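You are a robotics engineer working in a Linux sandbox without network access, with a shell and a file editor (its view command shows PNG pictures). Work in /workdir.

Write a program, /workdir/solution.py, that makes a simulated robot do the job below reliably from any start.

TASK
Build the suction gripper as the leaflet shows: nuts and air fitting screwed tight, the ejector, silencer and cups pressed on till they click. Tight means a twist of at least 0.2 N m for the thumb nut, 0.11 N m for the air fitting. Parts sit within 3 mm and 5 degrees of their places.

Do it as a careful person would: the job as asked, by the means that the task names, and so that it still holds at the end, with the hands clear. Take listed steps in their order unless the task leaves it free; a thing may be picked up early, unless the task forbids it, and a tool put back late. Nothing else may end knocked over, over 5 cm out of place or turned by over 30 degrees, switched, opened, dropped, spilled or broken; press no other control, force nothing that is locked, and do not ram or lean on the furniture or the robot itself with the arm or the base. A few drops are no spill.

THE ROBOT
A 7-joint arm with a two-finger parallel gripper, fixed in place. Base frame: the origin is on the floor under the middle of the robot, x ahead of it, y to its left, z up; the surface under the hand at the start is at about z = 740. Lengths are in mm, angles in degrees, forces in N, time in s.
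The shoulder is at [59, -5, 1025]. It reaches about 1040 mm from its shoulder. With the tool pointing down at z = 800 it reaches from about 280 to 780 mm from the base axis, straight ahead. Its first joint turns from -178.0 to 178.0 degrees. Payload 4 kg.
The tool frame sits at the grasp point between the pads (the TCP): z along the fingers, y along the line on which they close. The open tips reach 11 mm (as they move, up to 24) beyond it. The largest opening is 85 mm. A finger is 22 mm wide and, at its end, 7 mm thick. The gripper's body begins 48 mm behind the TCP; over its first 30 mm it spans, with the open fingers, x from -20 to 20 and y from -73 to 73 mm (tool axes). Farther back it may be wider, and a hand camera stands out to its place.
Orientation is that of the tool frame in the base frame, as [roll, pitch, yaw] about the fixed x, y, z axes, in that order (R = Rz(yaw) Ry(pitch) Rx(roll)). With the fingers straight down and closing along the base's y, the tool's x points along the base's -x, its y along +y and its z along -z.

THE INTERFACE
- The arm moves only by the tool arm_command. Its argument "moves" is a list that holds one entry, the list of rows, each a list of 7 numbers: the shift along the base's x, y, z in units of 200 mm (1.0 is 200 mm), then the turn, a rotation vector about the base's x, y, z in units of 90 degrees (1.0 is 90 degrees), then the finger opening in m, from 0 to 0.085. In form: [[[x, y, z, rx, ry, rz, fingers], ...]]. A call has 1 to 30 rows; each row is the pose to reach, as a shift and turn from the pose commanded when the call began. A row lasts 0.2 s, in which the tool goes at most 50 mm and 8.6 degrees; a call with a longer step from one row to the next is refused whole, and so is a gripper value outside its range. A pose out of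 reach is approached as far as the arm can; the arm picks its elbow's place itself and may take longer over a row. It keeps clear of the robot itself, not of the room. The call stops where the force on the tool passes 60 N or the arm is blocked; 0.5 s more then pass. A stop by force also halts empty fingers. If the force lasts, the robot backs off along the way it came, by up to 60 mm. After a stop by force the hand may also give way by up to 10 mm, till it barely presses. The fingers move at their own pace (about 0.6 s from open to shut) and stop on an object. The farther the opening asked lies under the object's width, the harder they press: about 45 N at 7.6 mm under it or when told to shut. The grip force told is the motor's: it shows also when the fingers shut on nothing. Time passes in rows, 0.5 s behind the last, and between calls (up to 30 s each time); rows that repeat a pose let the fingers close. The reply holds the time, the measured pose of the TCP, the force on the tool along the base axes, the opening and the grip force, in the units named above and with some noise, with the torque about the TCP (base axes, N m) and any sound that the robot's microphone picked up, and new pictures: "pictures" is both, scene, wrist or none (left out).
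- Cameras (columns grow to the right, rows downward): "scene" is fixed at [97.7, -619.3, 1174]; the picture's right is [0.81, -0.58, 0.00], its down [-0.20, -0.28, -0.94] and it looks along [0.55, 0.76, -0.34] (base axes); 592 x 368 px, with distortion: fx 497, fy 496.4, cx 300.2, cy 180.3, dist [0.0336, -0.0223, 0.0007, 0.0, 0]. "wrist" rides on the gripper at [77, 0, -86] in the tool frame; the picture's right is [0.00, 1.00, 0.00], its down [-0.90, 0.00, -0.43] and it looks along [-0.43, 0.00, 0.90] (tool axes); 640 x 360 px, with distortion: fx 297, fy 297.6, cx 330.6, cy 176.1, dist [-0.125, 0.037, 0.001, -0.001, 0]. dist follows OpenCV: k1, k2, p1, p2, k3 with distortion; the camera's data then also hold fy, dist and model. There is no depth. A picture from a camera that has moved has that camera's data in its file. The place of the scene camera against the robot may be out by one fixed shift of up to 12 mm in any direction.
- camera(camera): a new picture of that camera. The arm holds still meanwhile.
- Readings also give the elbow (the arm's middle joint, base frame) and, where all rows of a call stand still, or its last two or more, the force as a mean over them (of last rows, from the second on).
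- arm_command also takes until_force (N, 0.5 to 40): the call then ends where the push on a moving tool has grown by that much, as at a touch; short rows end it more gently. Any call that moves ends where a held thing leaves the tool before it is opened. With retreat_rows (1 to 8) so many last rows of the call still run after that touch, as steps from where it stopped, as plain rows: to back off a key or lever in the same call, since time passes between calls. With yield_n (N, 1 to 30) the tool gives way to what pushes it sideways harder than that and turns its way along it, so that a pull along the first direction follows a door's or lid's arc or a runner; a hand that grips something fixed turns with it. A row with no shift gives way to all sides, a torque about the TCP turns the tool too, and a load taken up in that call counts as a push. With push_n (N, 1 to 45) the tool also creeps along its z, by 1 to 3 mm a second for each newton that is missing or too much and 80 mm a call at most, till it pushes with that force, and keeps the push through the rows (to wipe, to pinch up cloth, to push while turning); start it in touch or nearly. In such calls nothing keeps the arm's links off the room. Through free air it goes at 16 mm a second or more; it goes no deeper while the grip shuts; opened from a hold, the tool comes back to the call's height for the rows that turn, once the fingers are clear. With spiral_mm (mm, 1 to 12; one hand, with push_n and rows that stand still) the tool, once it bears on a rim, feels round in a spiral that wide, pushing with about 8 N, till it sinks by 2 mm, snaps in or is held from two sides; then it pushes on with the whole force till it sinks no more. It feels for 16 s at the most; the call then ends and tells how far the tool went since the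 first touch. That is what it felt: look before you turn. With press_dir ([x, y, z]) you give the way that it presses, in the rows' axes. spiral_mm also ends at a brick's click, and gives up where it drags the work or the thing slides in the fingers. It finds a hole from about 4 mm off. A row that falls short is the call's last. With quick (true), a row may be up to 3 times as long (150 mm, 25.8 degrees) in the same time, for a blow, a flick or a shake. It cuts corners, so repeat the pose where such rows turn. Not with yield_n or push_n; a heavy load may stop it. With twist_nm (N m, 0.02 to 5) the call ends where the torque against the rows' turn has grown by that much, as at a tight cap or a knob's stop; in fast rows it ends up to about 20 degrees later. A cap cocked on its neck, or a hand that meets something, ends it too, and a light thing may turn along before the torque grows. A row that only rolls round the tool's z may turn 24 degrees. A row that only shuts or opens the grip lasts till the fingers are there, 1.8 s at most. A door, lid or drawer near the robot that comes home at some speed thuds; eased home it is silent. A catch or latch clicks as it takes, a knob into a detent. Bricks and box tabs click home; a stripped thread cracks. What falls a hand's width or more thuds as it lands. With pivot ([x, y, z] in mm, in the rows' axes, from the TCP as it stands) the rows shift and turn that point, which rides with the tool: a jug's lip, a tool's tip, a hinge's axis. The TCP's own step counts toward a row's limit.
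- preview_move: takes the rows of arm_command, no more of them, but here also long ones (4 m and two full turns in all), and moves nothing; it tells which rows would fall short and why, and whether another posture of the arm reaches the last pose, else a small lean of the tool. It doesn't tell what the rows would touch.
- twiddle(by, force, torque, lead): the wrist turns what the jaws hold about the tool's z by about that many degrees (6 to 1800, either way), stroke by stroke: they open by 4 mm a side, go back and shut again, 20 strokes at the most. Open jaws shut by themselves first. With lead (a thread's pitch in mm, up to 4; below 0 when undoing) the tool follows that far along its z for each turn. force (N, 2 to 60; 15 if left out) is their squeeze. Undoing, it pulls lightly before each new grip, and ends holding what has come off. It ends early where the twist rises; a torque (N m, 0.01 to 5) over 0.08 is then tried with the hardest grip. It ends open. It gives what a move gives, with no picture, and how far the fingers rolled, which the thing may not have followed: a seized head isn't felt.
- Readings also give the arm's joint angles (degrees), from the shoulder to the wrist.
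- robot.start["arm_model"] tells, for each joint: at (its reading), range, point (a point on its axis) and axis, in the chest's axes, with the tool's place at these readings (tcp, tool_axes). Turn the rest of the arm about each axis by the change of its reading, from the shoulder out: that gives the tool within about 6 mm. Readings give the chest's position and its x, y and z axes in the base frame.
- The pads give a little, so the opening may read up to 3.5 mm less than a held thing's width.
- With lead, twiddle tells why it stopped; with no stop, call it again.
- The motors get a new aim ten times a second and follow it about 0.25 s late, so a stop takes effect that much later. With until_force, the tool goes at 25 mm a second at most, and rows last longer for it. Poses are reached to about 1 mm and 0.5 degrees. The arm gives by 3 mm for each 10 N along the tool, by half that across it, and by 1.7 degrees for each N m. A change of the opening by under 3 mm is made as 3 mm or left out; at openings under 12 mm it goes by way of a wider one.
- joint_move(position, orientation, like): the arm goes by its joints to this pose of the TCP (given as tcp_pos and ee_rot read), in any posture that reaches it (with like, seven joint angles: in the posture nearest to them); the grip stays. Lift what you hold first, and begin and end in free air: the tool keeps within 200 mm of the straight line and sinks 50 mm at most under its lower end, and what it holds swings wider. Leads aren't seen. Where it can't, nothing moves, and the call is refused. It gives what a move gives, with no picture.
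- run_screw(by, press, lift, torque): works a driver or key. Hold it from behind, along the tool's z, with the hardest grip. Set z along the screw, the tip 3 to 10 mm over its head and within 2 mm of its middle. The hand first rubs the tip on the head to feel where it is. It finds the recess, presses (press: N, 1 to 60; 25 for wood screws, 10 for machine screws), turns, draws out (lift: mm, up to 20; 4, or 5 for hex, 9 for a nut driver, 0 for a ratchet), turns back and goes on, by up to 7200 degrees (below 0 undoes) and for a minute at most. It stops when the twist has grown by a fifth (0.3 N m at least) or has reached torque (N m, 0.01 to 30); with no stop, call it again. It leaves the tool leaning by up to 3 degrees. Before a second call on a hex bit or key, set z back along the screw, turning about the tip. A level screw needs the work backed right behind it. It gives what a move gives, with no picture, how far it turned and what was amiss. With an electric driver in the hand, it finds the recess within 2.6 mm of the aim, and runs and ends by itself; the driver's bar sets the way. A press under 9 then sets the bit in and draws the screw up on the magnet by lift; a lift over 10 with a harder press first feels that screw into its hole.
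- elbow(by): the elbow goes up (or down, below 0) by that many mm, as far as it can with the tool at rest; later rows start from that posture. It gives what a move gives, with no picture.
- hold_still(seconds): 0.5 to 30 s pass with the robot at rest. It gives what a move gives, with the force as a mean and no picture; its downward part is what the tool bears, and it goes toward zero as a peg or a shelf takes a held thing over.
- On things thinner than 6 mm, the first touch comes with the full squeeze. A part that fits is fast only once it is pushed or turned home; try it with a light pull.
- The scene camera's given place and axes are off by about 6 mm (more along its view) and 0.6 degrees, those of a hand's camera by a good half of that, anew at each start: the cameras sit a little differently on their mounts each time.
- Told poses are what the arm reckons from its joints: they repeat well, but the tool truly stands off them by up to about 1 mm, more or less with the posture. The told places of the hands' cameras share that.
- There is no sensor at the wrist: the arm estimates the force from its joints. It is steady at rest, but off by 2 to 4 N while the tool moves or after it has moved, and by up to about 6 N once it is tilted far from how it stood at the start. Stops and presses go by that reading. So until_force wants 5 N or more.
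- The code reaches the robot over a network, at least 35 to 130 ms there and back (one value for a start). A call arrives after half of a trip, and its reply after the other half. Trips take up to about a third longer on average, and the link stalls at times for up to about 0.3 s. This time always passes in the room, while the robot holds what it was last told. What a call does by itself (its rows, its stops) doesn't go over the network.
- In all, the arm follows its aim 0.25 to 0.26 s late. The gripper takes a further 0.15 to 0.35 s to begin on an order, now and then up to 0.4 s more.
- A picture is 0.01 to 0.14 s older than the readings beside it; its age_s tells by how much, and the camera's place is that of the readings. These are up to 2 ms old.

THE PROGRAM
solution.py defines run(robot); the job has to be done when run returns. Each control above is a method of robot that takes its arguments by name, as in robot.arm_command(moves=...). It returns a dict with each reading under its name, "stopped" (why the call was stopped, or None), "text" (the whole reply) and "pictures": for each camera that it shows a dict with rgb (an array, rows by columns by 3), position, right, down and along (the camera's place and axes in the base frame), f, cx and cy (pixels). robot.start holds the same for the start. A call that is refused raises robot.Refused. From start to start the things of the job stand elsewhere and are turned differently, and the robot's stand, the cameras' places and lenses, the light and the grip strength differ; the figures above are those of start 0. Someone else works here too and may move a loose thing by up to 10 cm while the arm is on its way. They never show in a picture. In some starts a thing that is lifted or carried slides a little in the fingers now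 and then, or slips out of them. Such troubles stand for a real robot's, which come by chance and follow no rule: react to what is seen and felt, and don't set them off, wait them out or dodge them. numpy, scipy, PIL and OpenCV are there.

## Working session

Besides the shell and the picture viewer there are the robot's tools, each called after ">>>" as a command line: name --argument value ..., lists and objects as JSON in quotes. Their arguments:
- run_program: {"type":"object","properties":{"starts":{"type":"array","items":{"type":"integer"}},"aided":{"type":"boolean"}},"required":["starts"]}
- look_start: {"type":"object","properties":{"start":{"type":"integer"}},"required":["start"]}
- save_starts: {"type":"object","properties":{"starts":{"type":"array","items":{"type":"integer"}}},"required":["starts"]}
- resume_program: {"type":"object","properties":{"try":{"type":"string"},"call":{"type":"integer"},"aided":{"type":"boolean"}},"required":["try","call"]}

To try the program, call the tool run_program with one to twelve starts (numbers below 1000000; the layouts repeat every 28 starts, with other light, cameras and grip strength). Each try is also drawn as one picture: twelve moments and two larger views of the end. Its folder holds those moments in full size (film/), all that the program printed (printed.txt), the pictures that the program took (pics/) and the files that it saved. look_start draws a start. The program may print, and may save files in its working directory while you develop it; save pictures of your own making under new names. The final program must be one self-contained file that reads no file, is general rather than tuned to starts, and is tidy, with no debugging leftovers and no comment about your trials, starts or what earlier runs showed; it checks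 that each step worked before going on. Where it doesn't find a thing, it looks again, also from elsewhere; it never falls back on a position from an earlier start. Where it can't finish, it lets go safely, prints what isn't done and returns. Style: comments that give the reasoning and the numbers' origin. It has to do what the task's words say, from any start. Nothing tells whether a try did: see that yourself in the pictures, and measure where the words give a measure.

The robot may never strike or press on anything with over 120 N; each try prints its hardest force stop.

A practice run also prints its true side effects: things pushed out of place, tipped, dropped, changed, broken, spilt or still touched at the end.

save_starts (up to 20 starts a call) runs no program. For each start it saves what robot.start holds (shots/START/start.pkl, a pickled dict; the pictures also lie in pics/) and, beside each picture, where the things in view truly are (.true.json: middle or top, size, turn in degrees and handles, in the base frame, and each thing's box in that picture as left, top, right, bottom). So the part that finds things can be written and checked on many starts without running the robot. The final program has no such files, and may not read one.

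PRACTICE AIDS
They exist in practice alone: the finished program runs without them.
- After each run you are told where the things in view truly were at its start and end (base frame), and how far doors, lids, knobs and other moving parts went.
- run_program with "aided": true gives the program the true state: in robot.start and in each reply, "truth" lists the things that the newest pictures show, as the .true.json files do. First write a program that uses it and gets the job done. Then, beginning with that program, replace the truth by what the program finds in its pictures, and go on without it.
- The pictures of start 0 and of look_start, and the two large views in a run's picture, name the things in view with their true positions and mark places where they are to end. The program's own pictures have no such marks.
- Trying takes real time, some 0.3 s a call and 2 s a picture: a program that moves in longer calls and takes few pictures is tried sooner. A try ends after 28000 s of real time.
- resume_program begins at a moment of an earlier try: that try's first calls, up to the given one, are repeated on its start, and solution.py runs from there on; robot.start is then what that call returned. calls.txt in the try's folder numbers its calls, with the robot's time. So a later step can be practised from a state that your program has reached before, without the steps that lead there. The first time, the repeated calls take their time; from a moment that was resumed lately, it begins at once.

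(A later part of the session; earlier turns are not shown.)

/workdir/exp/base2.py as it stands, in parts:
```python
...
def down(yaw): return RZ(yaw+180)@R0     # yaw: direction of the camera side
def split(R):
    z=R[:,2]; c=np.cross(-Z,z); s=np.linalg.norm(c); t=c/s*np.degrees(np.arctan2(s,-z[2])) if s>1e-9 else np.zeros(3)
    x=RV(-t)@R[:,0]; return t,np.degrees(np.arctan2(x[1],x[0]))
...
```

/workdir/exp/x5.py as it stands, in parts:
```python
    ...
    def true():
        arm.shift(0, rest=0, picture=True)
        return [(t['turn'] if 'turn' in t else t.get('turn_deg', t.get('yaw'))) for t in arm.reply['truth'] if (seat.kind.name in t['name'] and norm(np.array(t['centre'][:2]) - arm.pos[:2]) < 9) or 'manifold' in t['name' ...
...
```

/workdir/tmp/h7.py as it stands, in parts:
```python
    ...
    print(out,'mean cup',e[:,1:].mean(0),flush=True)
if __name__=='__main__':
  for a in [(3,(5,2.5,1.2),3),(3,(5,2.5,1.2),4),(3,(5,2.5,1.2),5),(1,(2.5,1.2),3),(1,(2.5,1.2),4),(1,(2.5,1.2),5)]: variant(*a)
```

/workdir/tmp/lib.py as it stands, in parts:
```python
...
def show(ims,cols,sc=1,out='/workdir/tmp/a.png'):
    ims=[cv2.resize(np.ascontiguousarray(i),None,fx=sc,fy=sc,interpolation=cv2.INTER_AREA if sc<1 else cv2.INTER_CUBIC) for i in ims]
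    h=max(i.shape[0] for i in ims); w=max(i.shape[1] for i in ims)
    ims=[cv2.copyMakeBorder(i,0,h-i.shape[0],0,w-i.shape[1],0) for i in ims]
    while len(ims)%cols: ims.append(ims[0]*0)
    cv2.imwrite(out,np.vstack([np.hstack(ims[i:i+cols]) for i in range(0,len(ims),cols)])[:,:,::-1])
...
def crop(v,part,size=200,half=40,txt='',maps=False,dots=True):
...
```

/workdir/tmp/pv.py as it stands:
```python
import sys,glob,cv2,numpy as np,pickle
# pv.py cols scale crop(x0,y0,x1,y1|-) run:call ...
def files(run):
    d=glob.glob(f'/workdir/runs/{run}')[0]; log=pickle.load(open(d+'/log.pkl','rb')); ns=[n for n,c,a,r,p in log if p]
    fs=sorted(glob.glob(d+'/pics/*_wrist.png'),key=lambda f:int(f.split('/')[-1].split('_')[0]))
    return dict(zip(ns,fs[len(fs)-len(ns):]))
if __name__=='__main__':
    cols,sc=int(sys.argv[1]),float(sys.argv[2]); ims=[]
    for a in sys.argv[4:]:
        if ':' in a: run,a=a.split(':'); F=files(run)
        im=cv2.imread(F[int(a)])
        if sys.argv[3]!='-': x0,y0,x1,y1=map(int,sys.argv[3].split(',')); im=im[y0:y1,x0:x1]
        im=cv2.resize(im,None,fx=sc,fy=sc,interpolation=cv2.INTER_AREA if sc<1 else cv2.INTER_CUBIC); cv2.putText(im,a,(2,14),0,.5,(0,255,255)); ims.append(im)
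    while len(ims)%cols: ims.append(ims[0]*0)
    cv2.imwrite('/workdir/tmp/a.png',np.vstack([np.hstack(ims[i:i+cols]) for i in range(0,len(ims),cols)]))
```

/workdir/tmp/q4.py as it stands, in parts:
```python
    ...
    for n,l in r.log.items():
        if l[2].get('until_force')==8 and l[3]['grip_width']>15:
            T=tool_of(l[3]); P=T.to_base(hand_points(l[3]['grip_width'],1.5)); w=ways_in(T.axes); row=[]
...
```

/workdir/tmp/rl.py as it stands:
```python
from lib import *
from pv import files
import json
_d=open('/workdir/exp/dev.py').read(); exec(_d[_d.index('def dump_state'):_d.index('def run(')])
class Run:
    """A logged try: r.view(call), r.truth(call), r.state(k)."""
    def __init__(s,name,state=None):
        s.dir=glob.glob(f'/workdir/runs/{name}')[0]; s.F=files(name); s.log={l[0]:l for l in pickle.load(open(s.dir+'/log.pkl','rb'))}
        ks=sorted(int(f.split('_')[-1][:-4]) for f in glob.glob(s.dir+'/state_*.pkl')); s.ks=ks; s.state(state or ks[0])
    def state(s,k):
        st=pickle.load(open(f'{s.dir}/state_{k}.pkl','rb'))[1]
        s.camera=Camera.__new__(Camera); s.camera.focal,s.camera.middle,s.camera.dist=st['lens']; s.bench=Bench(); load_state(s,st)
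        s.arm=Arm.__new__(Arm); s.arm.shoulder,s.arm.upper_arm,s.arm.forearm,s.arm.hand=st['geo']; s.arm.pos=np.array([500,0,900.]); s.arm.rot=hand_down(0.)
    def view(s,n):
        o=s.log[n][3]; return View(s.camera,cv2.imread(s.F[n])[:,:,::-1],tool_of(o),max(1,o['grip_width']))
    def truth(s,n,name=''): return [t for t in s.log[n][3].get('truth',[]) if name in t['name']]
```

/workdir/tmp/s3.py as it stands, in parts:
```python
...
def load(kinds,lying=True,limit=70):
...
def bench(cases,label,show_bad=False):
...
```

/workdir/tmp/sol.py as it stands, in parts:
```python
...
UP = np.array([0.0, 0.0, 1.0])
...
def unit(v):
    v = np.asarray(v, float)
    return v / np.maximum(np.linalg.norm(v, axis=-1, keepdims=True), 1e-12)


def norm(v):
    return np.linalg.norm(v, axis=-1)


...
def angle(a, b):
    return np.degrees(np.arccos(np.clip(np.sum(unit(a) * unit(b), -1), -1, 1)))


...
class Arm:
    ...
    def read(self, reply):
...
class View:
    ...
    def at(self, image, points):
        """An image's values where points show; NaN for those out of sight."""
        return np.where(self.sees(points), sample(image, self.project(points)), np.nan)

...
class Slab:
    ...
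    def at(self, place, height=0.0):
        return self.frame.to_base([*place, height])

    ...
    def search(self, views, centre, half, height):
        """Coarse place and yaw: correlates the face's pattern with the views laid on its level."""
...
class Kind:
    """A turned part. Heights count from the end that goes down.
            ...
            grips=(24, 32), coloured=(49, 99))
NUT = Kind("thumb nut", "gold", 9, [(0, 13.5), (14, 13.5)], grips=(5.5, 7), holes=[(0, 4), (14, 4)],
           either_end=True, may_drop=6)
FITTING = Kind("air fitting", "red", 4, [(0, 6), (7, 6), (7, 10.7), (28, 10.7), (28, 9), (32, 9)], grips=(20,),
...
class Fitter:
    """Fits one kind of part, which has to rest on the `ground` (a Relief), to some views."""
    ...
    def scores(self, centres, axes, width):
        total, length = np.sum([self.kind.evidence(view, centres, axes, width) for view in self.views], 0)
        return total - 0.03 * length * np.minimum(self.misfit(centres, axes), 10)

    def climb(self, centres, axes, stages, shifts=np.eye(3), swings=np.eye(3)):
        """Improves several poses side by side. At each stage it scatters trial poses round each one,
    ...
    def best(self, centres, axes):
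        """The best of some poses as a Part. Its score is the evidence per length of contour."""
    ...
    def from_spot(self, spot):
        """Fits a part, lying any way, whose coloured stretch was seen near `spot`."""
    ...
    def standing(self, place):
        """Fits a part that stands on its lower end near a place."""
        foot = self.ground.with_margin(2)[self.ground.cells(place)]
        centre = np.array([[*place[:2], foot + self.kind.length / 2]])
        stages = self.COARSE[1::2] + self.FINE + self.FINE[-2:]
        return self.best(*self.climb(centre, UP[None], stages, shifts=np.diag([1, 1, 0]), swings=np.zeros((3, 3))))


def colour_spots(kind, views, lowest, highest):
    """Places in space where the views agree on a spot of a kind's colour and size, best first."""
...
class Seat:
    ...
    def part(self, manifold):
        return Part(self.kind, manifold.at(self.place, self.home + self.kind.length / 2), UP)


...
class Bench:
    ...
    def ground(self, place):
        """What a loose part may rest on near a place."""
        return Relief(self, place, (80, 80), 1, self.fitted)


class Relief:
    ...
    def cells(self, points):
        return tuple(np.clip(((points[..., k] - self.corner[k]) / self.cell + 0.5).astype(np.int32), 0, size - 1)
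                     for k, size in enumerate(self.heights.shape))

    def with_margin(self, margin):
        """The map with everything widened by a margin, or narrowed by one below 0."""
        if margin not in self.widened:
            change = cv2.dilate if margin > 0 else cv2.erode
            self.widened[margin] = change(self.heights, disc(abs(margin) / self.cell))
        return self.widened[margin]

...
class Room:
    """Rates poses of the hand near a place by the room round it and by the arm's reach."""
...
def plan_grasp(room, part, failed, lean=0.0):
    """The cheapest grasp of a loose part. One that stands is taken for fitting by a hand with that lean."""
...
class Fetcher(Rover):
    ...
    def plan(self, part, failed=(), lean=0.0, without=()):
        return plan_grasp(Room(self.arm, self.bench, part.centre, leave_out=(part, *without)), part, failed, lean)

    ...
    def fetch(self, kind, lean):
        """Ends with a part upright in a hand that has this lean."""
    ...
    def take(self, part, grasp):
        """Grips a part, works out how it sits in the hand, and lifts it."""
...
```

```bash
cd /workdir && f(){ sed -n "$2,$3p" runs/022_start$1/log.txt | sed "s/stopped in row \([0-9]*\): the force on the tool changed.*/STOP\1/; s/arm_c //; s/'until_force'/uf/; s/  */ /g; s/\[ /[/g" | grep -v "^ *[<>] inspect\|< fetch\|> take\|in_the_way" | cut -c1-150; }; f 143 143 169; echo ...; f 143 257 292; echo ...; f 143 330 387
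```

```text
 [cup 0.00] [cup nan] [cup 0.00] [cup 0.00] [cup nan] [cup 0.00] [cup 0.00] [cup 0.00] [cup 0.00] [cup 0.00] [cup 0.00] [cup 0.00] [sile 0.10] [sile 0
> fetch filter 0.00
 > choose filter ()
 < plan_grasp <G0 [505.8 306.6 770.6] lean0 yaw90 w15/28 c2.0 d0.0>
 < choose <filter [505.8 306.6 747.1] ax[0 0 100] s0.50>
 #68 t228.7 9 [500.5 215.2 836.9] F [1.3 0.5 -0.1] w85.3 g0.0 PIC 
 #69 t231.2 8 [569.1 352.2 837.7] F [0.6 0.2 0.4] w85.3 g0.1 PIC 
 #70 t233.2 6 [416.6 338.1 837.4] F [0.3 -0.1 1. ] w85.3 g0.1 PIC 
 found 3s <thumb nut [438.2 297.8 754.9] ax[-15 80 58] s0.35> <filter [506.1 306.4 747.1] ax[0 0 100] s0.48> | gone thumb nut filter
 < plan_grasp <G0 [506.1 306.4 770.6] lean0 yaw90 w15/28 c2.0 d0.0>
 #71 t238.6 14 [506.7 306.7 790.7] F [1.7 -0.6 0.4] w28.1 g0.1 
 #72 t240.2 5 {uf: 9} [506.5 306.4 776.8] F [1.6 -0.3 1. ] w28.1 g0.1 
 #73 t242.0 6 {uf: 8} [506.7 306.4 770.6] F [1.2 -1.2 0.6] w28.1 g0.0 
 #74 t243.2 1 [506.7 306.6 770.7] F [1.1 -1. 0.3] w15.1 g36.8 
 #75 t244.5 3 [506.4 306.7 783. ] F [0.5 -1.3 -1.2] w15.1 g36.7 
> hover filter (32, -47.5)
 #76 t249.1 17 [557.8 -52.4 828.7] F [1. -0.9 -0. ] w15.1 g37.3 PIC 
 slab [95. 63.1] 1 [605.7 -20.3 788.3] yaw-89.99 tilt0.0 share0.73
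< hover ([558.2 -52.4 818.6],.)
> enter [558.2 -52.4 818.6] (3.60,5) 6 False
 #77 t250.1 2 [557.8 -52.3 828.7] F [0.8 -1. 0.1] w15.1 g36.8 
 #78 t253.6 14 {uf: 6} [558.5 -51.9 813.8] F [2. -0.3 -0.1] w15.1 g36.9 
#79 t254.8 1 [558.5 -51.9 813.9] F [2.1 -0.3 0. ] w28.1 g0.1 
#80 t256.5 5 [558.4 -52.4 859.1] F [1.3 -0.9 0.3] w28.1 g0.1 PIC 
...
 [stem 1.00]=== STEP 8 fit stem (32, -47.5)
> fetch stem 0.00
 > choose stem ()
 < plan_grasp <G0 [711.2 244.4 798.4] lean0 yaw-45 w12/25 c1.6 d0.0>
 < choose <stem [711.2 244.4 779.1] ax[0 0 100] s0.58>
 #120 t371.9 11 [681.8 163.1 851.9] F [0.5 -0.8 0.9] w85.3 g0.1 PIC 
 #121 t374.0 6 [771.4 268.7 879.7] F [1.3 0.1 0.9] w85.3 g0.0 PIC 
 #122 t376.4 8 [634.4 289.8 851.2] F [1.7 0. 0.3] w85.3 g0.0 PIC 
 found 2s <stem [710.6 244.1 779.1] ax[0 0 100] s0.51> | gone stem
 < plan_grasp <G0 [710.6 244.1 798.4] lean0 yaw-45 w12/25 c1.6 d0.0>
 #123 t382.2 14 [710.4 244.2 817.9] F [1. -1.4 1.1] w25.2 g0.1 
 #124 t383.8 5 {uf: 9} [710.7 244. 804.7] F [1.9 -0.2 1.8] w25.2 g0.0 
 #125 t385.6 6 {uf: 8} [710.8 244.1 798.1] F [0.9 0.3 1.1] w25.2 g0.0 
 #126 t386.9 1 [710.8 244.2 798.2] F [0.8 0.3 1.3] w13.0 g37.1 
 #127 t388.1 3 [710.4 244. 811. ] F [0.3 -0.4 -1.4] w13.0 g37.0 
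> hover stem (32, -47.5)
 #128 t392.8 18 [558.1 -52.6 846.1] F [0.8 -0.4 1.2] w13.0 g37.1 PIC 
 slab [95. 63.1] 1 [605.4 -20.2 788.3] yaw-89.98 tilt0.0 share0.63
< hover ([558. -52.4 836.3],.)
> enter [558. -52.4 836.3] (7,12) 6 True
 #129 t393.9 2 [558.1 -52.6 845.9] F [0.6 -0.2 1.7] w13.0 g36.4 
 #130 t397.8 21 {uf: 6} [558. -52.3 830.1] F [0.2 -0.5 3.1] w13.0 g37.4 STOP17
 #131 t399.1 3 [558.1 -52.3 839.2] F [1. 0.7 0.4] w13.0 g36.7 
 #132 t400.1 2 [558.2 -54. 839.2] F [0.7 0.3 0.7] w13.0 g37.5 
 #133 t403.1 16 {uf: 6} [558.1 -52.9 830.1] F [1.9 0.1 2. ] w13.0 g36.7 STOP12
 #134 t404.3 3 [557.5 -53.9 838.6] F [1.5 -0.4 -0.1] w13.0 g36.6 
 #135 t405.3 2 [557.2 -51.6 839.1] F [1. -0.3 0.7] w13.0 g37.0 
 #136 t408.0 15 {uf: 6} [557.8 -52.2 830.1] F [1.2 -1.9 2.6] w13.0 g36.4 STOP10
 #137 t409.2 3 [556.7 -51.5 839. ] F [0.9 -2.4 0.7] w13.0 g36.4 
 #138 t410.3 2 [558.8 -52.4 838.5] F [0.2 -2.2 1.6] w13.0 g36.6 
 #139 t411.9 15 {uf: 6} [558.4 -52.4 837. ] F [-0.1 -2.3 1.8] w13.0 g37.1 STOP5
 #140 t413.0 2 [558.8 -52.3 840.2] F [-0.6 -1.6 1. ] w13.0 g36.8 
 #141 t414.0 2 [556.7 -53.1 840.5] F [-0.6 -1.1 0. ] w13.0 g36.7 
...
 #179 t475.9 3 [556.5 -51. 839. ] F [0.9 -0.6 0.2] w13.0 g36.9 
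 #180 t477.0 2 [557.6 -50.4 838.9] F [0.7 -0.4 0.4] w13.0 g36.4 
 #181 t479.7 15 {uf: 6} [557.3 -51.8 830.1] F [2.8 -0.7 2.1] w13.0 g36.5 STOP11
 #182 t481.0 3 [556.4 -50.9 838.9] F [1.3 0.6 0.8] w13.0 g37.0 
 !! enter Mishap('the part does not find its seat')
PRINT Mishap: the part does not find its seat
=== STEP 9 clear_up
> recover
 #183 t482.4 4 [556.7 -51.3 839.6] F [1.2 0.8 0.4] w13.0 g35.8 
 #184 t484.2 6 [557.2 -50.9 864.4] F [1.8 -0.3 0.1] w13.0 g36.4 
 > put_down 20
 < plan_put_down <G0 [503. -234.2 798.3] lean0 yaw-45 w12/36 c1.1 d0.0>
 #185 t487.8 12 [502.9 -233.6 828.1] F [0.2 -0.2 0.3] w13.0 g36.2 
 #186 t492.7 25 {uf: 6} [503.6 -234.3 801.5] F [0.9 0. 1.8] w13.0 g36.9 STOP21
 #187 t493.9 1 [503.6 -234.3 801.5] F [1. -0.1 1.4] w35.6 g0.1 
 #188 t495.3 4 [503.2 -234. 832. ] F [0.5 -0.5 1.5] w35.6 g0.1 
 < put_down [503.4 -234.2 782.5]
< recover [503.4 -234.2 782.5]
> audit
 #189 t498.1 10 [548. -116.3 958.3] F [0.6 -0.8 1. ] w85.3 g0.0 PIC 
 #190 t500.7 9 [714.8 -22.5 937.3] F [2. 0.3 0.8] w85.3 g0.1 PIC 
 #191 t503.3 9 [555.6 83.3 958.4] F [0.7 0.8 0.9] w85.3 g0.2 PIC 
 slab [95. 63.1] 3 [604.5 -20. 788.3] yaw-90.21 tilt0.0 share0.85
 found 3s | gone
 [cup 0.00] [cup nan] [cup 0.00] [cup 0.00] [cup nan] [cup 0.00] [cup 0.00] [cup 0.00] [cup 0.00] [cup 0.00] [cup 0.00] [cup 0.00] [sile 0.10] [sile 0
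 #192 t509.9 15 [397.7 -325.7 1020.1] F [0.2 -1. 0.9] w85.3 g0.0 PIC 
 #193 t512.5 9 [649.4 -309.4 992.3] F [1.2 -0.4 0.8] w85.3 g0.1 PIC 
 #194 t515.4 11 [521.5 -92.2 1019.8] F [0.7 0.9 0.4] w85.3 g0.1 PIC 
 found 2s <cup [479.9 -151.5 765.4] ax[0 0 100] s0.28> <cup [380.6 -192.8 755.3] ax[0 0 100] s0.26> <stem [503.2 -233.5 779.4] ax[0 0 100] s0.30> <sil
=== STEP 10 fit stem (32, -47.5)
> fetch stem 0.00
 > choose stem ()
 < plan_grasp <G0 [503.2 -233.5 798.7] lean0 yaw-135 w12/25 c0.0 d0.0>
 < choose <stem [503.2 -233.5 779.4] ax[0 0 100] s0.30>
 #195 t520.7 11 [421.9 -266.1 852.3] F [0.1 -0.3 -1.1] w85.3 g0.0 PIC 
 #196 t523.0 8 [552.6 -257.7 837.5] F [0.6 -0.8 0.7] w85.3 g0.1 PIC 
 #197 t525.4 8 [485.5 -145.9 851.9] F [1.8 0.3 -0.1] w85.3 g0.0 PIC 
 found 1s <stem [503.2 -233.9 779.4] ax[0 0 100] s0.47> | gone stem
 < plan_grasp <G0 [503.2 -233.9 798.7] lean0 yaw-135 w12/25 c0.0 d0.0>
 #198 t531.4 19 [503.2 -234. 818.5] F [1. -0.6 0.6] w25.6 g0.0 
 #199 t533.0 5 {uf: 9} [503.1 -234. 805.2] F [-0.1 -0.5 0.3] w25.6 g0.0 
 #200 t534.8 6 {uf: 8} [503.2 -234.2 798.7] F [1.1 -0.8 0.4] w25.6 g0.0 
 #201 t536.2 1 [503.3 -234.2 798.9] F [1.2 -0.7 0.5] w13.0 g37.2 
 #202 t537.6 3 [503.5 -233.7 810.8] F [1.1 -0.9 0. ] w13.0 g37.0 
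> hover stem (32, -47.5)
 #203 t540.1 elbow {'by': 300} [503.5 -234. 810.5] F [0.7 -0.7 1. ] w13.0 g37.0 {'out of reach, approached as far as the arm can': 'row 1'} 
 #204 t543.4 13 [556.9 -52.4 846.9] F [1.7 -0.6 0.2] w13.0 g37.3 PIC 
 slab [95. 63.1] 1 [605.5 -20.4 788.3] yaw-90.24 tilt0.0 share0.57
< hover ([557.8 -52.4 836.6],.)
> enter [557.8 -52.4 836.6] (7,12) 6 True
 #205 t544.5 2 [558.2 -52.3 846.5] F [1.7 -0.3 0.8] w13.0 g37.3 
 #206 t549.1 21 {uf: 6} [557.4 -52.1 827.1] F [1.3 -1. 2.1] w13.0 g36.4 STOP20
#207 t550.3 1 [557.4 -52.2 827.1] F [1.5 -1. 1.8] w25.6 g0.1 
#208 t552.1 6 [557.5 -52.3 872.1] F [1.7 -0.4 0.5] w25.6 g0.0 PIC 
 [stem 1.00]=== STEP 11 fit_plate
```

```bash
cd /workdir/tmp && cat > nutset.py <<'E'
# collects the close-up inspections of nuts from logged tries
from rl import *
import re
out=[]
for d in sorted(glob.glob('/workdir/runs/02[012]_start*')):
    name=d.split('/')[-1]; L=open(d+'/log.txt').read().split('\n'); step=None; pics=[]; n147=0
    for i,l in enumerate(L):
        m=re.search(r'=== STEP (\d+) (\w+)',l)
        if m and m[2]!='clear_up': step=int(m[1])
        m=re.match(r' *> inspect \[ *([\d.-]+) +([\d.-]+) +([\d.-]+) *\] *(\d*)',l)
        if m: place=np.array(m.groups()[:3],float); far=m[4]; pics=[]
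        m=re.match(r' *#(\d+) .*PIC',l)
        if m: pics.append(int(m[1]))
        if 'found' in l and '<thumb nut' in l and step and len(pics)==3:
            for m in re.finditer(r'<thumb nut \[ *([\d.-]+) +([\d.-]+) +([\d.-]+) *\] ax\[ *([\d-]+) +([\d-]+) +([\d-]+) *\] s([\d.]+)',l):
                v=np.array(m.groups(),float)
                if not far and norm(v[:3]-place)<30:
                    n147+=1
                    if n147<9: out.append((name,step,tuple(pics),v[:3],unit(v[3:6]),v[6]))
pickle.dump(out,open('nutset.pkl','wb'))
print(len(out))
for o in out:
    if o[4][2]<0.9999: print(o)
E
python3 nutset.py
```

```text
105
('020_start22', 11, (235, 236, 237), array([782.4, 474.1, 753.4]), array([ 0.55, -0.14,  0.83]), 0.31)
('020_start24', 11, (183, 184, 185), array([611.1, 400.7, 750.9]), array([0.  , 0.37, 0.93]), 0.5)
('020_start46', 13, (259, 260, 261), array([562.8, 349.8, 750.4]), array([0.04, 0.36, 0.93]), 0.57)
('021_start128', 12, (191, 192, 193), array([486.1, 322.5, 753.8]), array([-0.8 ,  0.01,  0.6 ]), 0.36)
('021_start130', 11, (170, 171, 172), array([562.4, 350.4, 750.4]), array([0.04, 0.36, 0.93]), 0.56)
('022_start141', 13, (222, 223, 224), array([435.8, 182.6, 753.5]), array([-0.75, -0.01,  0.66]), 0.35)
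('022_start143', 13, (241, 242, 243), array([437.2, 298.6, 754. ]), array([0.09, 0.65, 0.76]), 0.33)
('022_start146', 13, (246, 247, 248), array([382.1, 319.4, 750.5]), array([-0.37,  0.02,  0.93]), 0.49)
('022_start147', 11, (182, 183, 184), array([648.9, 305.5, 753.8]), array([0.03, 1.  , 0.  ]), 0.26)
('022_start153', 11, (169, 170, 171), array([385.3, 200.4, 752.5]), array([-0.77, -0.01,  0.64]), 0.35)
```

```bash
cd /workdir/tmp && cat > nut2.py <<'E'
from rl import *
S=pickle.load(open('nutset.pkl','rb'))
def trial(rc=7,hc=5,R=13.5,L=14,h0=4.4,h1=4):
    return Kind("thumb nut","gold",9,[(0,rc),(hc,rc),(hc,R),(L,R)],grips=(5.5,7),holes=[(0,h0),(L,h1)],may_drop=6)
K=trial()
ims=[]
for name,step,calls,c,a,s in S:
    if a[2]>0.9999: continue
    r=Run(name,step); V=[r.view(n) for n in calls]
    f=Fitter(K,V,r.bench.ground(c)); res=[]
    for sg in (1,-1):
        p=f.best(*f.climb(np.array([c]),np.array([a*sg]),f.COARSE[2:]+f.FINE)); res.append((p,f.scores(p.centre[None],p.axis[None],1.0)[0]))
    p=max(res,key=lambda t:t[1])[0]
    print(name,'old %.2f'%s,*[f'{q.centre} {q.axis} {q.score:.2f} {v:.0f}' for q,v in res])
    ims+=[crop(v,p,200,22,txt=name[-3:]) for v in V]
show(ims,9)
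E
python3 nut2.py
```

```text
020_start22 old 0.31 [780.43 474.01 750.79] [ 0.68 -0.01  0.74] 0.54 245 [782.75 474.17 752.4 ] [-0.48  0.04 -0.88] 0.29 160
020_start24 old 0.50 [610.91 400.45 749.63] [0.06 0.32 0.95] 0.56 264 [611.11 401.77 753.43] [-0.06 -0.27 -0.96] 0.38 210
020_start46 old 0.57 [562.56 349.69 749.34] [0.08 0.3  0.95] 0.62 296 [562.81 350.93 753.35] [-0.08 -0.26 -0.96] 0.38 210
021_start128 old 0.36 [486.38 322.3  752.34] [-0.76 -0.04  0.65] 0.55 224 [484.47 322.24 753.12] [ 0.52 -0.13 -0.84] 0.25 132
021_start130 old 0.56 [562.09 350.27 749.33] [0.09 0.3  0.95] 0.63 300 [562.61 351.51 753.58] [-0.09 -0.27 -0.96] 0.39 216
022_start141 old 0.35 [435.83 182.66 751.71] [-0.72 -0.    0.69] 0.54 221 [434.21 181.99 752.34] [ 0.41 -0.12 -0.9 ] 0.25 133
022_start143 old 0.33 [437.39 297.4  752.23] [-0.01  0.78  0.63] 0.53 237 [437.47 300.15 753.84] [ 0.01 -0.58 -0.81] 0.28 151
022_start146 old 0.49 [381.71 319.52 748.67] [-0.27 -0.02  0.96] 0.61 281 [380.79 319.55 752.09] [-0.  -0.1 -1. ] 0.35 195
022_start147 old 0.26 [648.79 305.08 754.01] [ 0.    1.   -0.03] 0.30 119 [648.93 309.48 755.07] [ 0.04 -0.86 -0.52] 0.14 64
022_start153 old 0.35 [385.48 200.38 751.15] [-0.74 -0.    0.68] 0.55 224 [383.47 199.91 752.15] [ 0.49 -0.09 -0.87] 0.26 135
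```

View /workdir/tmp/a.png

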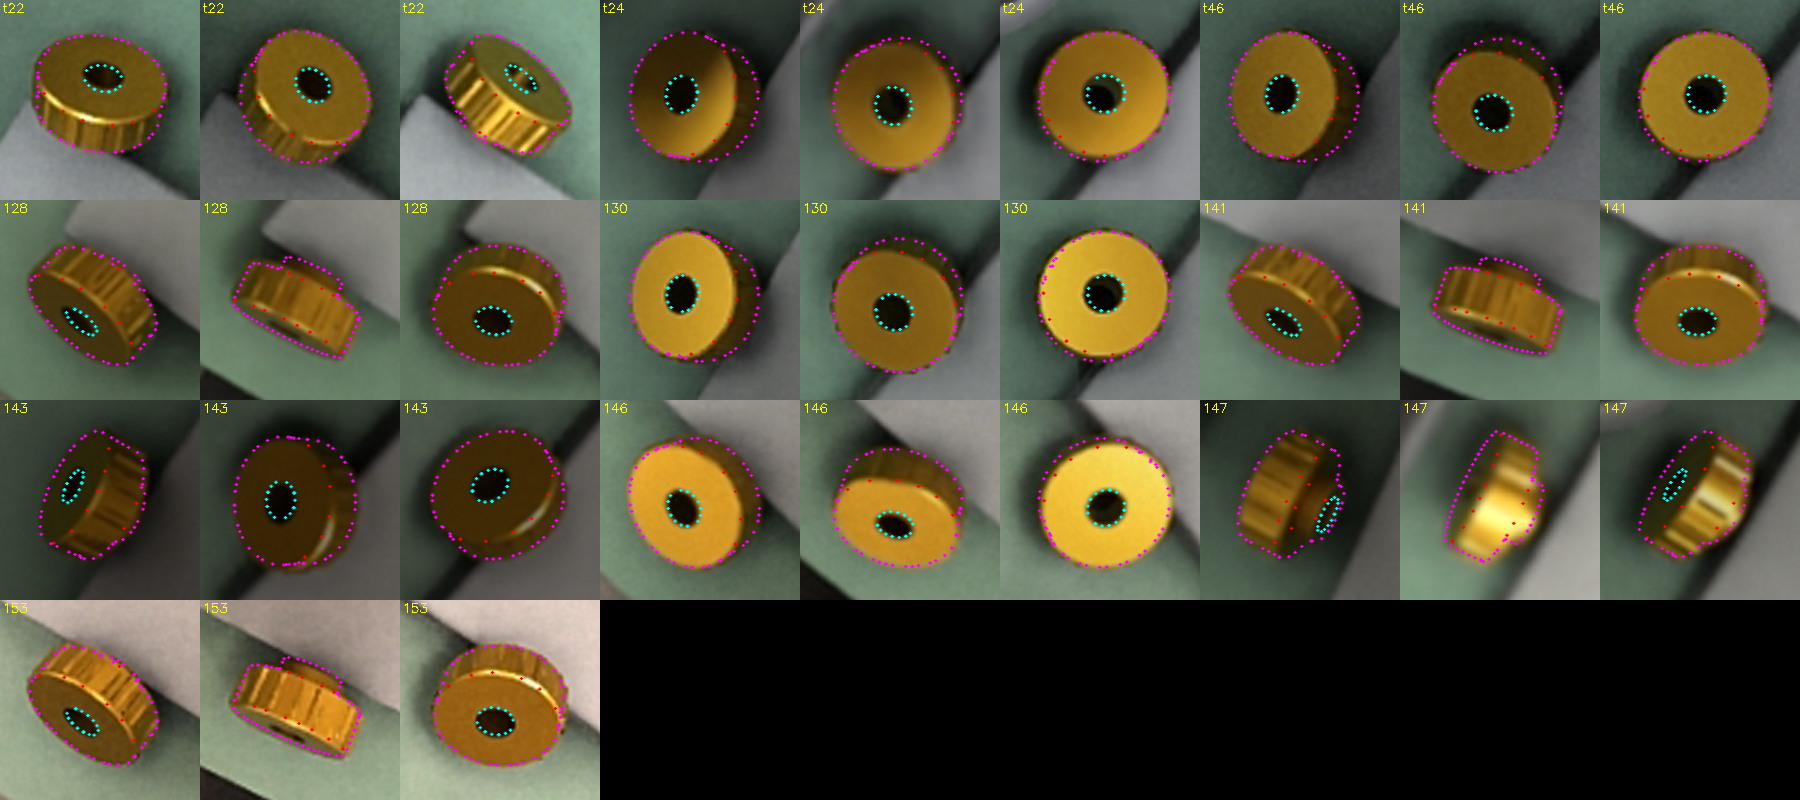

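```bash
cd /workdir/tmp && cat > nut3.py <<'E'
from rl import *
S=pickle.load(open('nutset.pkl','rb'))
def trial(rc=7,hc=5,R=13.5,L=14,h0=4.4,h1=4):
    return Kind("thumb nut","gold",9,[(0,rc),(hc,rc),(hc,R),(L,R)],grips=(5.5,7),holes=[(0,h0),(L,h1)],may_drop=6)
D=[]
for i,(name,step,calls,c,a,s) in enumerate(S):
    flip=name=='022_start147' and calls[0]>190
    if a[2]>0.9999 and i%12 and not flip: continue
    r=Run(name,step); V=[r.view(n) for n in calls]; g=r.bench.ground(c)
    f=Fitter(trial(),V,g); a=-a if flip else a
    p=f.best(*f.climb(np.array([c]),np.array([a]),f.COARSE[2:]+f.FINE)); D.append((V,g,p,'flip' if flip else 'up' if a[2]>0.9999 else 'tilt'))
def test(**k):
    K=trial(**k); res=defaultdict(list)
    for V,g,p,t in D:
        f=Fitter(K,V,g); q=f.best(*f.climb(p.centre[None],p.axis[None],f.FINE)); res[t].append(q.score)
    print(k,{t:round(float(np.mean(v)),3) for t,v in res.items()})
test()
for key,vals in dict(rc=(6,6.5,7.5,8,8.5),hc=(4,4.5,5.5,6),R=(13,13.25,13.75,14),h0=(4,4.8,5.2),h1=(3.4,3.7,4.3),L=(13,15)).items():
    for v in vals: test(**{key:v})
E
time python3 nut3.py
```

```text
{} {'up': 0.538, 'tilt': 0.543, 'flip': 0.486}
{'rc': 6} {'up': 0.538, 'tilt': 0.537, 'flip': 0.512}
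{'rc': 6.5} {'up': 0.539, 'tilt': 0.544, 'flip': 0.496}
{'rc': 7.5} {'up': 0.539, 'tilt': 0.547, 'flip': 0.488}
{'rc': 8} {'up': 0.539, 'tilt': 0.549, 'flip': 0.478}
{'rc': 8.5} {'up': 0.539, 'tilt': 0.551, 'flip': 0.477}
{'hc': 4} {'up': 0.54, 'tilt': 0.57, 'flip': 0.5}
{'hc': 4.5} {'up': 0.541, 'tilt': 0.565, 'flip': 0.497}
{'hc': 5.5} {'up': 0.541, 'tilt': 0.528, 'flip': 0.483}
{'hc': 6} {'up': 0.535, 'tilt': 0.504, 'flip': 0.466}
{'R': 13} {'up': 0.422, 'tilt': 0.424, 'flip': 0.388}
{'R': 13.25} {'up': 0.496, 'tilt': 0.488, 'flip': 0.437}
{'R': 13.75} {'up': 0.574, 'tilt': 0.588, 'flip': 0.52}
{'R': 14} {'up': 0.579, 'tilt': 0.612, 'flip': 0.524}
{'h0': 4} {'up': 0.538, 'tilt': 0.543, 'flip': 0.482}
{'h0': 4.8} {'up': 0.538, 'tilt': 0.543, 'flip': 0.495}
{'h0': 5.2} {'up': 0.538, 'tilt': 0.543, 'flip': 0.469}
{'h1': 3.4} {'up': 0.525, 'tilt': 0.532, 'flip': 0.486}
{'h1': 3.7} {'up': 0.538, 'tilt': 0.544, 'flip': 0.486}
{'h1': 4.3} {'up': 0.546, 'tilt': 0.546, 'flip': 0.486}
{'L': 13} {'up': 0.514, 'tilt': 0.499, 'flip': 0.473}
{'L': 15} {'up': 0.543, 'tilt': 0.566, 'flip': 0.485}
real	0m19.942s
user	0m19.315s
sys	0m0.562s
```

```bash
cd /workdir/tmp && sed -i 's/^test()/test(R=14,hc=4,rc=7.5,h0=4.6,h1=4.2)/; s/^for key,vals in .*/for key,vals in dict(rc=(6.5,7,8,8.5),hc=(3,3.5,4.5),R=(13.8,14.2),L=(13.5,14.5)).items():/; s/test(\*\*{key:v})/test(**{**dict(R=14,hc=4,rc=7.5,h0=4.6,h1=4.2),key:v})/' nut3.py && python3 nut3.py | sed "s/'//g"; python3 - <<'E'
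import json,glob
for f in sorted(glob.glob('/workdir/shots/*/pics/*wrist*.true.json'))[:3]+sorted(glob.glob('/workdir/shots/7/pics/*.true.json')):
    d=json.load(open(f)); d=d if isinstance(d,list) else d.get('things',d)
    for t in d:
        if 'nut' in t['name']: print(f,{k:v for k,v in t.items() if k!='box'})
E
```

```text
{R: 14, hc: 4, rc: 7.5, h0: 4.6, h1: 4.2} {up: 0.56, tilt: 0.611, flip: 0.518}
{R: 14, hc: 4, rc: 6.5, h0: 4.6, h1: 4.2} {up: 0.561, tilt: 0.604, flip: 0.526}
{R: 14, hc: 4, rc: 7, h0: 4.6, h1: 4.2} {up: 0.56, tilt: 0.605, flip: 0.521}
{R: 14, hc: 4, rc: 8, h0: 4.6, h1: 4.2} {up: 0.561, tilt: 0.614, flip: 0.515}
{R: 14, hc: 4, rc: 8.5, h0: 4.6, h1: 4.2} {up: 0.561, tilt: 0.617, flip: 0.516}
{R: 14, hc: 3, rc: 7.5, h0: 4.6, h1: 4.2} {up: 0.532, tilt: 0.576, flip: 0.497}
{R: 14, hc: 3.5, rc: 7.5, h0: 4.6, h1: 4.2} {up: 0.548, tilt: 0.599, flip: 0.508}
{R: 14, hc: 4.5, rc: 7.5, h0: 4.6, h1: 4.2} {up: 0.573, tilt: 0.62, flip: 0.525}
{R: 13.8, hc: 4, rc: 7.5, h0: 4.6, h1: 4.2} {up: 0.567, tilt: 0.609, flip: 0.531}
{R: 14.2, hc: 4, rc: 7.5, h0: 4.6, h1: 4.2} {up: 0.541, tilt: 0.602, flip: 0.506}
{R: 14, hc: 4, rc: 7.5, h0: 4.6, h1: 4.2, L: 13.5} {up: 0.566, tilt: 0.615, flip: 0.528}
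{R: 14, hc: 4, rc: 7.5, h0: 4.6, h1: 4.2, L: 14.5} {up: 0.553, tilt: 0.598, flip: 0.503}
/workdir/shots/0/pics/000_wrist.true.json {'name': 'thumb nut', 'centre': [705.0, 350.0, 749.0], 'size': [27.0, 27.0, 14.0], 'yaw': -33.0, 'tilt': 20, 'foot_top_z': [736.0, 762.0]}
/workdir/shots/0/pics/000_wrist.true.json {'name': 'thumb nut', 'centre': [477.0, 329.0, 757.0], 'size': [27.0, 27.0, 14.0], 'yaw': -59.0, 'tilt': 0, 'foot_top_z': [750.0, 764.0]}
/workdir/shots/1/pics/000_wrist.true.json {'name': 'thumb nut', 'centre': [436.0, 183.0, 752.0], 'size': [27.0, 27.0, 14.0], 'yaw': -125.0, 'tilt': 47, 'foot_top_z': [734.0, 771.0]}
/workdir/shots/1/pics/000_wrist.true.json {'name': 'thumb nut', 'centre': [444.0, 252.0, 757.0], 'size': [27.0, 27.0, 14.0], 'yaw': -41.0, 'tilt': 0, 'foot_top_z': [750.0, 764.0]}
/workdir/shots/10/pics/000_wrist.true.json {'name': 'thumb nut', 'centre': [507.0, 362.0, 757.0], 'size': [27.0, 27.0, 14.0], 'yaw': -123.0, 'tilt': 0, 'foot_top_z': [750.0, 764.0]}
/workdir/shots/10/pics/000_wrist.true.json {'name': 'thumb nut', 'centre': [711.0, 150.0, 757.0], 'size': [27.0, 27.0, 14.0], 'yaw': -124.0, 'tilt': 0, 'foot_top_z': [750.0, 764.0]}
/workdir/shots/7/pics/000_scene.true.json {'name': 'thumb nut', 'centre': [649.0, 305.0, 754.0], 'size': [27.0, 27.0, 14.0], 'yaw': 0.0, 'tilt': 90, 'foot_top_z': [740.0, 767.0]}
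/workdir/shots/7/pics/000_scene.true.json {'name': 'thumb nut', 'centre': [477.0, 289.0, 757.0], 'size': [27.0, 27.0, 14.0], 'yaw': -20.0, 'tilt': 0, 'foot_top_z': [750.0, 764.0]}
/workdir/shots/7/pics/000_wrist.true.json {'name': 'thumb nut', 'centre': [649.0, 305.0, 754.0], 'size': [27.0, 27.0, 14.0], 'yaw': 0.0, 'tilt': 90, 'foot_top_z': [740.0, 767.0]}
/workdir/shots/7/pics/000_wrist.true.json {'name': 'thumb nut', 'centre': [477.0, 289.0, 757.0], 'size': [27.0, 27.0, 14.0], 'yaw': -20.0, 'tilt': 0, 'foot_top_z': [750.0, 764.0]}
```

```bash
cd /workdir && cat > tmp/ed1.py <<'E'
def sub(f,a,b):
    p=f'/workdir/src/{f}.py'; s=open(p).read(); assert s.count(a)==1,(f,a,s.count(a)); open(p,'w').write(s.replace(a,b))
if __name__=='__main__':
    sub('50_part','''NUT = Kind("thumb nut", "gold", 9, [(0, 13.5), (14, 13.5)], grips=(5.5, 7), holes=[(0, 4), (14, 4)],
           either_end=True, may_drop=6)''','''NUT = Kind("thumb nut", "gold", 9, [(0, 7.5), (4.5, 7.5), (4.5, 13.8), (14, 13.8)], grips=(5.5, 7),
           holes=[(0, 4.6), (14, 4.1)], may_drop=6)''')
E
python3 tmp/ed1.py; cd tmp; cat > nut4.py <<'E'
from rl import *
S=pickle.load(open('nutset.pkl','rb')); bad=0; M=[]
for i,(name,step,calls,c,a,s) in enumerate(S):
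    flip=name=='022_start147' and calls[0]>190
    r=Run(name,step); V=[r.view(n) for n in calls]; g=r.bench.ground(c)
    f=Fitter(NUT,V,g); spots=colour_spots(NUT,V,r.bench.level+2,r.bench.level+100); spot=min(spots,key=lambda s:norm(s-c))
    p=f.from_spot(spot)
    both=[f.best(*f.climb(np.array([c]),np.array([a*sg]),f.COARSE[3:]+f.FINE)) for sg in (1,-1)]
    st=f.standing(c)
    txt=f'{name} {calls[0]} {"FLIP" if flip else "up" if a[2]>0.9999 else "tilt"} got {p.centre-c} {p.axis} {p.score:.2f} | stand {st.score:.2f} free {both[0].score:.2f} down {both[1].score:.2f}'
    if flip or a[2]<0.9999 or not p.stands or norm(p.centre-c)>0.5: print(txt)
    else: M.append((st.score,both[0].score,both[1].score,norm(p.centre-c)))
M=np.array(M); print(len(M),M.min(0),M.mean(0),M.max(0),'ratio down/stand',np.sort(M[:,2]/M[:,0])[::-1][:12])
E
time python3 nut4.py
```

```text
020_start22 235 tilt got [-1.84 -0.22 -2.29] [ 0.68 -0.01  0.73] 0.59 | stand 0.14 free 0.59 down 0.30
020_start24 183 tilt got [-0.09 -0.14 -1.63] [0.01 0.36 0.93] 0.64 | stand 0.45 free 0.64 down 0.44
020_start27 152 up got [0.55 0.24 0.01] [0. 0. 1.] 0.60 | stand 0.60 free 0.64 down 0.35
020_start27 181 up got [ 0.52 -0.36  0.03] [0. 0. 1.] 0.58 | stand 0.58 free 0.61 down 0.37
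020_start46 259 tilt got [-0.17 -0.1  -1.13] [0.05 0.38 0.92] 0.70 | stand 0.43 free 0.70 down 0.45
020_start64 186 up got [ 0.31  0.55 -0.  ] [0. 0. 1.] 0.56 | stand 0.56 free 0.56 down 0.36
021_start123 218 up got [0.54 0.11 0.04] [0. 0. 1.] 0.65 | stand 0.65 free 0.66 down 0.35
021_start124 234 up got [0.49 0.34 0.  ] [0. 0. 1.] 0.57 | stand 0.57 free 0.57 down 0.33
021_start128 191 tilt got [ 0.09  0.06 -1.45] [-0.77 -0.05  0.64] 0.61 | stand 0.05 free 0.61 down 0.27
021_start130 170 tilt got [-0.24 -0.14 -1.22] [0.05 0.36 0.93] 0.70 | stand 0.45 free 0.70 down 0.45
021_start133 208 up got [ 0.44  0.28 -0.02] [0. 0. 1.] 0.58 | stand 0.58 free 0.59 down 0.35
022_start140 169 up got [ 0.57 -1.73  2.57] [0.   0.42 0.91] 0.58 | stand 0.41 free 0.43 down 0.33
022_start141 222 tilt got [ 0.01  0.05 -1.53] [-0.74 -0.02  0.67] 0.63 | stand 0.07 free 0.63 down 0.26
022_start143 241 tilt got [ 0.27 -1.06 -1.56] [-0.03  0.77  0.64] 0.58 | stand 0.13 free 0.58 down 0.30
022_start146 246 tilt got [-0.26  0.08 -1.47] [-0.33 -0.    0.94] 0.68 | stand 0.43 free 0.68 down 0.44
022_start147 182 tilt got [ 0.05 -0.38  0.3 ] [-0.    1.   -0.01] 0.35 | stand -0.01 free 0.35 down 0.15
022_start147 195 FLIP got [-0.02  0.22  0.5 ] [-0.02  0.02 -1.  ] 0.52 | stand 0.44 free 0.47 down 0.52
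022_start147 219 FLIP got [-0.01  0.26  0.52] [-0.04  0.   -1.  ] 0.54 | stand 0.43 free 0.49 down 0.53
022_start147 242 FLIP got [-0.07  0.12  0.6 ] [-0.04  0.01 -1.  ] 0.54 | stand 0.43 free 0.49 down 0.54
022_start147 265 FLIP got [-0.06  0.18  0.66] [-0.04  0.02 -1.  ] 0.53 | stand 0.45 free 0.50 down 0.53
022_start147 288 FLIP got [-0.18  0.11  0.69] [-0.04  0.02 -1.  ] 0.52 | stand 0.46 free 0.49 down 0.52
022_start147 311 FLIP got [-0.08  0.14  0.68] [-0.04  0.01 -1.  ] 0.53 | stand 0.46 free 0.50 down 0.53
022_start153 169 tilt got [ 0.16 -0.02 -0.95] [-0.75 -0.01  0.66] 0.63 | stand 0.08 free 0.63 down 0.27
022_start154 278 up got [ 0.59  0.2  -0.04] [0. 0. 1.] 0.61 | stand 0.61 free 0.62 down 0.32
022_start154 295 up got [ 0.45  0.23 -0.04] [0. 0. 1.] 0.58 | stand 0.58 free 0.58 down 0.35
80 [0.39 0.39 0.26 0.03] [0.56 0.57 0.32 0.26] [0.67 0.67 0.38 0.49] ratio down/stand [0.71 0.62 0.62 0.61 0.61 0.61 0.61 0.6  0.6  0.6  0.59 0.59]
real	0m38.351s
user	0m36.531s
sys	0m0.984s
```

```bash
cd /workdir && grep -n "standing" src/*.py | cut -c1-150; cat tmp/reg.py; cp -r src tmp/src_022b; cat > tmp/ed2.py <<'E'
from ed1 import sub
sub('50_part','''        standing = self.standing(part.at(kind.mark))
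        if (norm(standing.at(kind.mark) - part.at(kind.mark)) < kind.radius + 4
                and standing.score > np.interp(angle(part.axis, UP), [10, 13, 45], [0.6, 0.85, 1]) * part.score):
            return standing
        return part

    def standing(self, place):
        """Fits a part that stands on its lower end near a place."""
        foot = self.ground.with_margin(2)[self.ground.cells(place)]
        centre = np.array([[*place[:2], foot + self.kind.length / 2]])
        stages = self.COARSE[1::2] + self.FINE + self.FINE[-2:]
        return self.best(*self.climb(centre, UP[None], stages, shifts=np.diag([1, 1, 0]), swings=np.zeros((3, 3))))
''','''        on_end, tilt = self.on_end(part.at(kind.mark)), angle(np.abs(part.axis), UP)
        if (norm(on_end.at(kind.mark) - part.at(kind.mark)) < kind.radius + 4
                and on_end.score > np.interp(tilt, [10, 13, 45], [0.6, 0.85, 1]) * part.score):
            return on_end
        return part

    def on_end(self, place):
        """Fits a part that stands near a place, upright or upside down."""
        foot = self.ground.with_margin(2)[self.ground.cells(place)]
        centres = np.array([[*place[:2], foot + self.kind.length / 2]] * 2)
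        stages = self.COARSE[1::2] + self.FINE + self.FINE[-2:]
        return self.best(*self.climb(centres, np.array([UP, -UP]), stages, np.diag([1, 1, 0]), np.zeros((3, 3))))
''')
sub('80_fetch','''    def fetch(self, kind, lean):
        """Ends with a part upright in a hand that has this lean."""''','''    def fetch(self, kind, lean, upside_down=False):
        """Ends with a part upright in a hand that has this lean. With `upside_down`, the first one
        that seems to stand upright is not trusted to."""''')
sub('80_fetch','''            grasp = self.plan(part, failed, lean)
''','''            if upside_down and part.stands:
                part.axis, upside_down = -UP, False
            grasp = self.plan(part, failed, lean)
''')
sub('90_build','''        self.fetch(seat.kind, 15.0 if far else 0.0)
''','''        # From above, a nut looks much the same with its collar up, but then its thread does not take. So
        # after two misses it is laid on its side, where the collar shows well.
        self.fetch(seat.kind, 15.0 if far else 0.0, seat.kind is NUT and np.sum(self.tries[seat]) % 3 == 2)
''')
E
cd tmp && python3 ed2.py && cat > nut5.py <<'E'
from rl import *
S=pickle.load(open('nutset.pkl','rb')); M=[]
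for i,(name,step,calls,c,a,s) in enumerate(S):
    flip=name=='022_start147' and calls[0]>190
    r=Run(name,step); V=[r.view(n) for n in calls]; g=r.bench.ground(c)
    f=Fitter(NUT,V,g); spots=colour_spots(NUT,V,r.bench.level+2,r.bench.level+100); spot=min(spots,key=lambda s:norm(s-c))
    p=f.from_spot(spot)
    foot=g.with_margin(2)[g.cells(c)]; stages=f.COARSE[1::2]+f.FINE+f.FINE[-2:]
    C,A=f.climb(np.array([[*c[:2],foot+7]]*2),np.array([UP,-UP]),stages,np.diag([1,1,0]),np.zeros((3,3))); v=f.scores(C,A,1.0)
    txt=f'{name} {calls[0]} {"FLIP" if flip else "up" if a[2]>0.9999 else "tilt"} got {p.centre-c} {p.axis} {p.score:.2f} | sums {v}'
    if flip or a[2]<0.9999 or not p.stands or norm(p.centre-c)>0.8:
        r.bench.loose=[q for q in r.bench.loose if norm(q.centre-c)>15]+[p]
        G=plan_grasp(Room(r.arm,r.bench,p.centre,leave_out=(p,)),p,[])
        print(txt,G and f'G{G.purpose} lean{angle(G.rot[:,2],-UP):.0f} slant{angle(G.rot[:,2],-p.axis):.0f} c{G.cost:.1f} d{G.drop:.1f} w{G.width}/{G.opening}')
    else: M.append(v[1]/v[0])
print(len(M),np.sort(M)[::-1][:12])
E
python3 nut5.py
```

```text
src/50_part.py:237:        standing = self.standing(part.at(kind.mark))
src/50_part.py:238:        if (norm(standing.at(kind.mark) - part.at(kind.mark)) < kind.radius + 4
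src/50_part.py:239:                and standing.score > np.interp(angle(part.axis, UP), [10, 13, 45], [0.6, 0.85, 1]) * part.score):
src/50_part.py:240:            return standing
src/50_part.py:243:    def standing(self, place):
# regression fingerprint of perception and planning
from rl import *
import hashlib
out=[]
D=pickle.load(open('insp.pkl','rb'))
for name,k,ns,place,T in [d for d in D if d[0]>='019'][::23]:
    r=Run(name,k); V=[r.view(n) for n in ns]; b=r.bench
    f=b.find_parts(V,place,72,sure=45); out+=[brief(p) for p in f]
    for p in f[:1]:
        g=plan_grasp(Room(r.arm,b,p.centre,leave_out=(p,)),p,[]); out.append(brief(g))
        if g:
            h=p.to_local(Frame(g.pos,g.rot)); h.centre[1]=0; h.axis=unit(h.axis*[1,0,1]); out.append(brief(plan_put_down(r.arm,b,h,g)))
r=Run('020_start21',1); V=[r.view(n) for n in range(12,23)]; b=r.bench
out.append(str(b.manifold.fit(V,(3,3,1,1,1,1),(3,2,1.2),mount_doubt=MOUNT_DOUBT))); out.append(str(b.manifold.frame.origin))
b.map_clutter(V); out.append(str(b.clutter.sum())); out.append(str(b.search_manifold(V))); out.append(str(b.manifold.frame.origin))
print(len(out),hashlib.md5('\n'.join(out).encode()).hexdigest()); open(sys.argv[1],'w').write('\n'.join(out))
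020_start22 235 tilt got [-1.84 -0.22 -2.29] [ 0.68 -0.01  0.73] 0.59 | sums [69.22 50.24] G2 lean39 slant80 c29.9 d0.0 w28.0/41.0
020_start24 183 tilt got [-0.09 -0.14 -1.63] [0.01 0.36 0.93] 0.64 | sums [224.5  152.87] G1 lean19 slant40 c14.9 d0.0 w28.0/41.0
020_start46 259 tilt got [-0.17 -0.1  -1.13] [0.05 0.38 0.92] 0.70 | sums [211.71 128.85] G1 lean10 slant30 c15.7 d0.0 w28.0/41.0
021_start128 191 tilt got [ 0.09  0.06 -1.45] [-0.77 -0.05  0.64] 0.61 | sums [24.06 17.95] G1 lean15 slant40 c15.5 d0.0 w28.0/41.0
021_start130 170 tilt got [-0.24 -0.14 -1.22] [0.05 0.36 0.93] 0.70 | sums [222.67 141.14] G1 lean11 slant30 c15.7 d0.1 w28.0/41.0
022_start140 169 up got [ 0.57 -1.73  2.57] [0.   0.42 0.91] 0.58 | sums [206.2  143.71] G1 lean25 slant50 c15.6 d0.0 w28.0/41.0
022_start141 222 tilt got [ 0.01  0.05 -1.53] [-0.74 -0.02  0.67] 0.63 | sums [34.51 15.8 ] G1 lean13 slant40 c15.4 d0.0 w28.0/41.0
022_start143 241 tilt got [ 0.27 -1.06 -1.56] [-0.03  0.77  0.64] 0.58 | sums [64.3 48.6] G1 lean15 slant40 c15.5 d0.0 w28.0/41.0
022_start146 246 tilt got [-0.26  0.08 -1.47] [-0.33 -0.    0.94] 0.68 | sums [213.45 122.68] G1 lean1 slant20 c14.8 d0.0 w28.0/41.0
022_start147 182 tilt got [ 0.05 -0.38  0.3 ] [-0.    1.   -0.01] 0.35 | sums [ -2.92 -19.82] G2 lean9 slant100 c26.8 d0.0 w28.0/41.0
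022_start147 195 FLIP got [-0.17  0.26 -0.04] [ 0.  0. -1.] 0.50 | sums [217.33 293.  ] G2 lean50 slant130 c29.8 d2.6 w28.0/41.0
022_start147 219 FLIP got [-0.09  0.34 -0.04] [ 0.  0. -1.] 0.52 | sums [214.28 301.96] G2 lean50 slant130 c29.8 d2.6 w28.0/41.0
022_start147 242 FLIP got [-0.19  0.2  -0.04] [ 0.  0. -1.] 0.52 | sums [209.96 301.39] G2 lean50 slant130 c29.8 d2.6 w28.0/41.0
022_start147 265 FLIP got [-0.13  0.26 -0.04] [ 0.  0. -1.] 0.51 | sums [223.25 293.96] G2 lean50 slant130 c29.8 d2.6 w28.0/41.0
022_start147 288 FLIP got [-0.23  0.21 -0.04] [ 0.  0. -1.] 0.50 | sums [224.41 290.99] G2 lean50 slant130 c29.8 d2.6 w28.0/41.0
022_start147 311 FLIP got [-0.16  0.2  -0.04] [ 0.  0. -1.] 0.51 | sums [224.75 296.31] G2 lean50 slant130 c29.8 d2.6 w28.0/41.0
022_start153 169 tilt got [ 0.16 -0.02 -0.95] [-0.75 -0.01  0.66] 0.63 | sums [40.05 16.41] G1 lean14 slant40 c15.4 d0.0 w28.0/41.0
88 [0.69 0.63 0.61 0.58 0.58 0.56 0.55 0.55 0.54 0.53 0.53 0.52]
```

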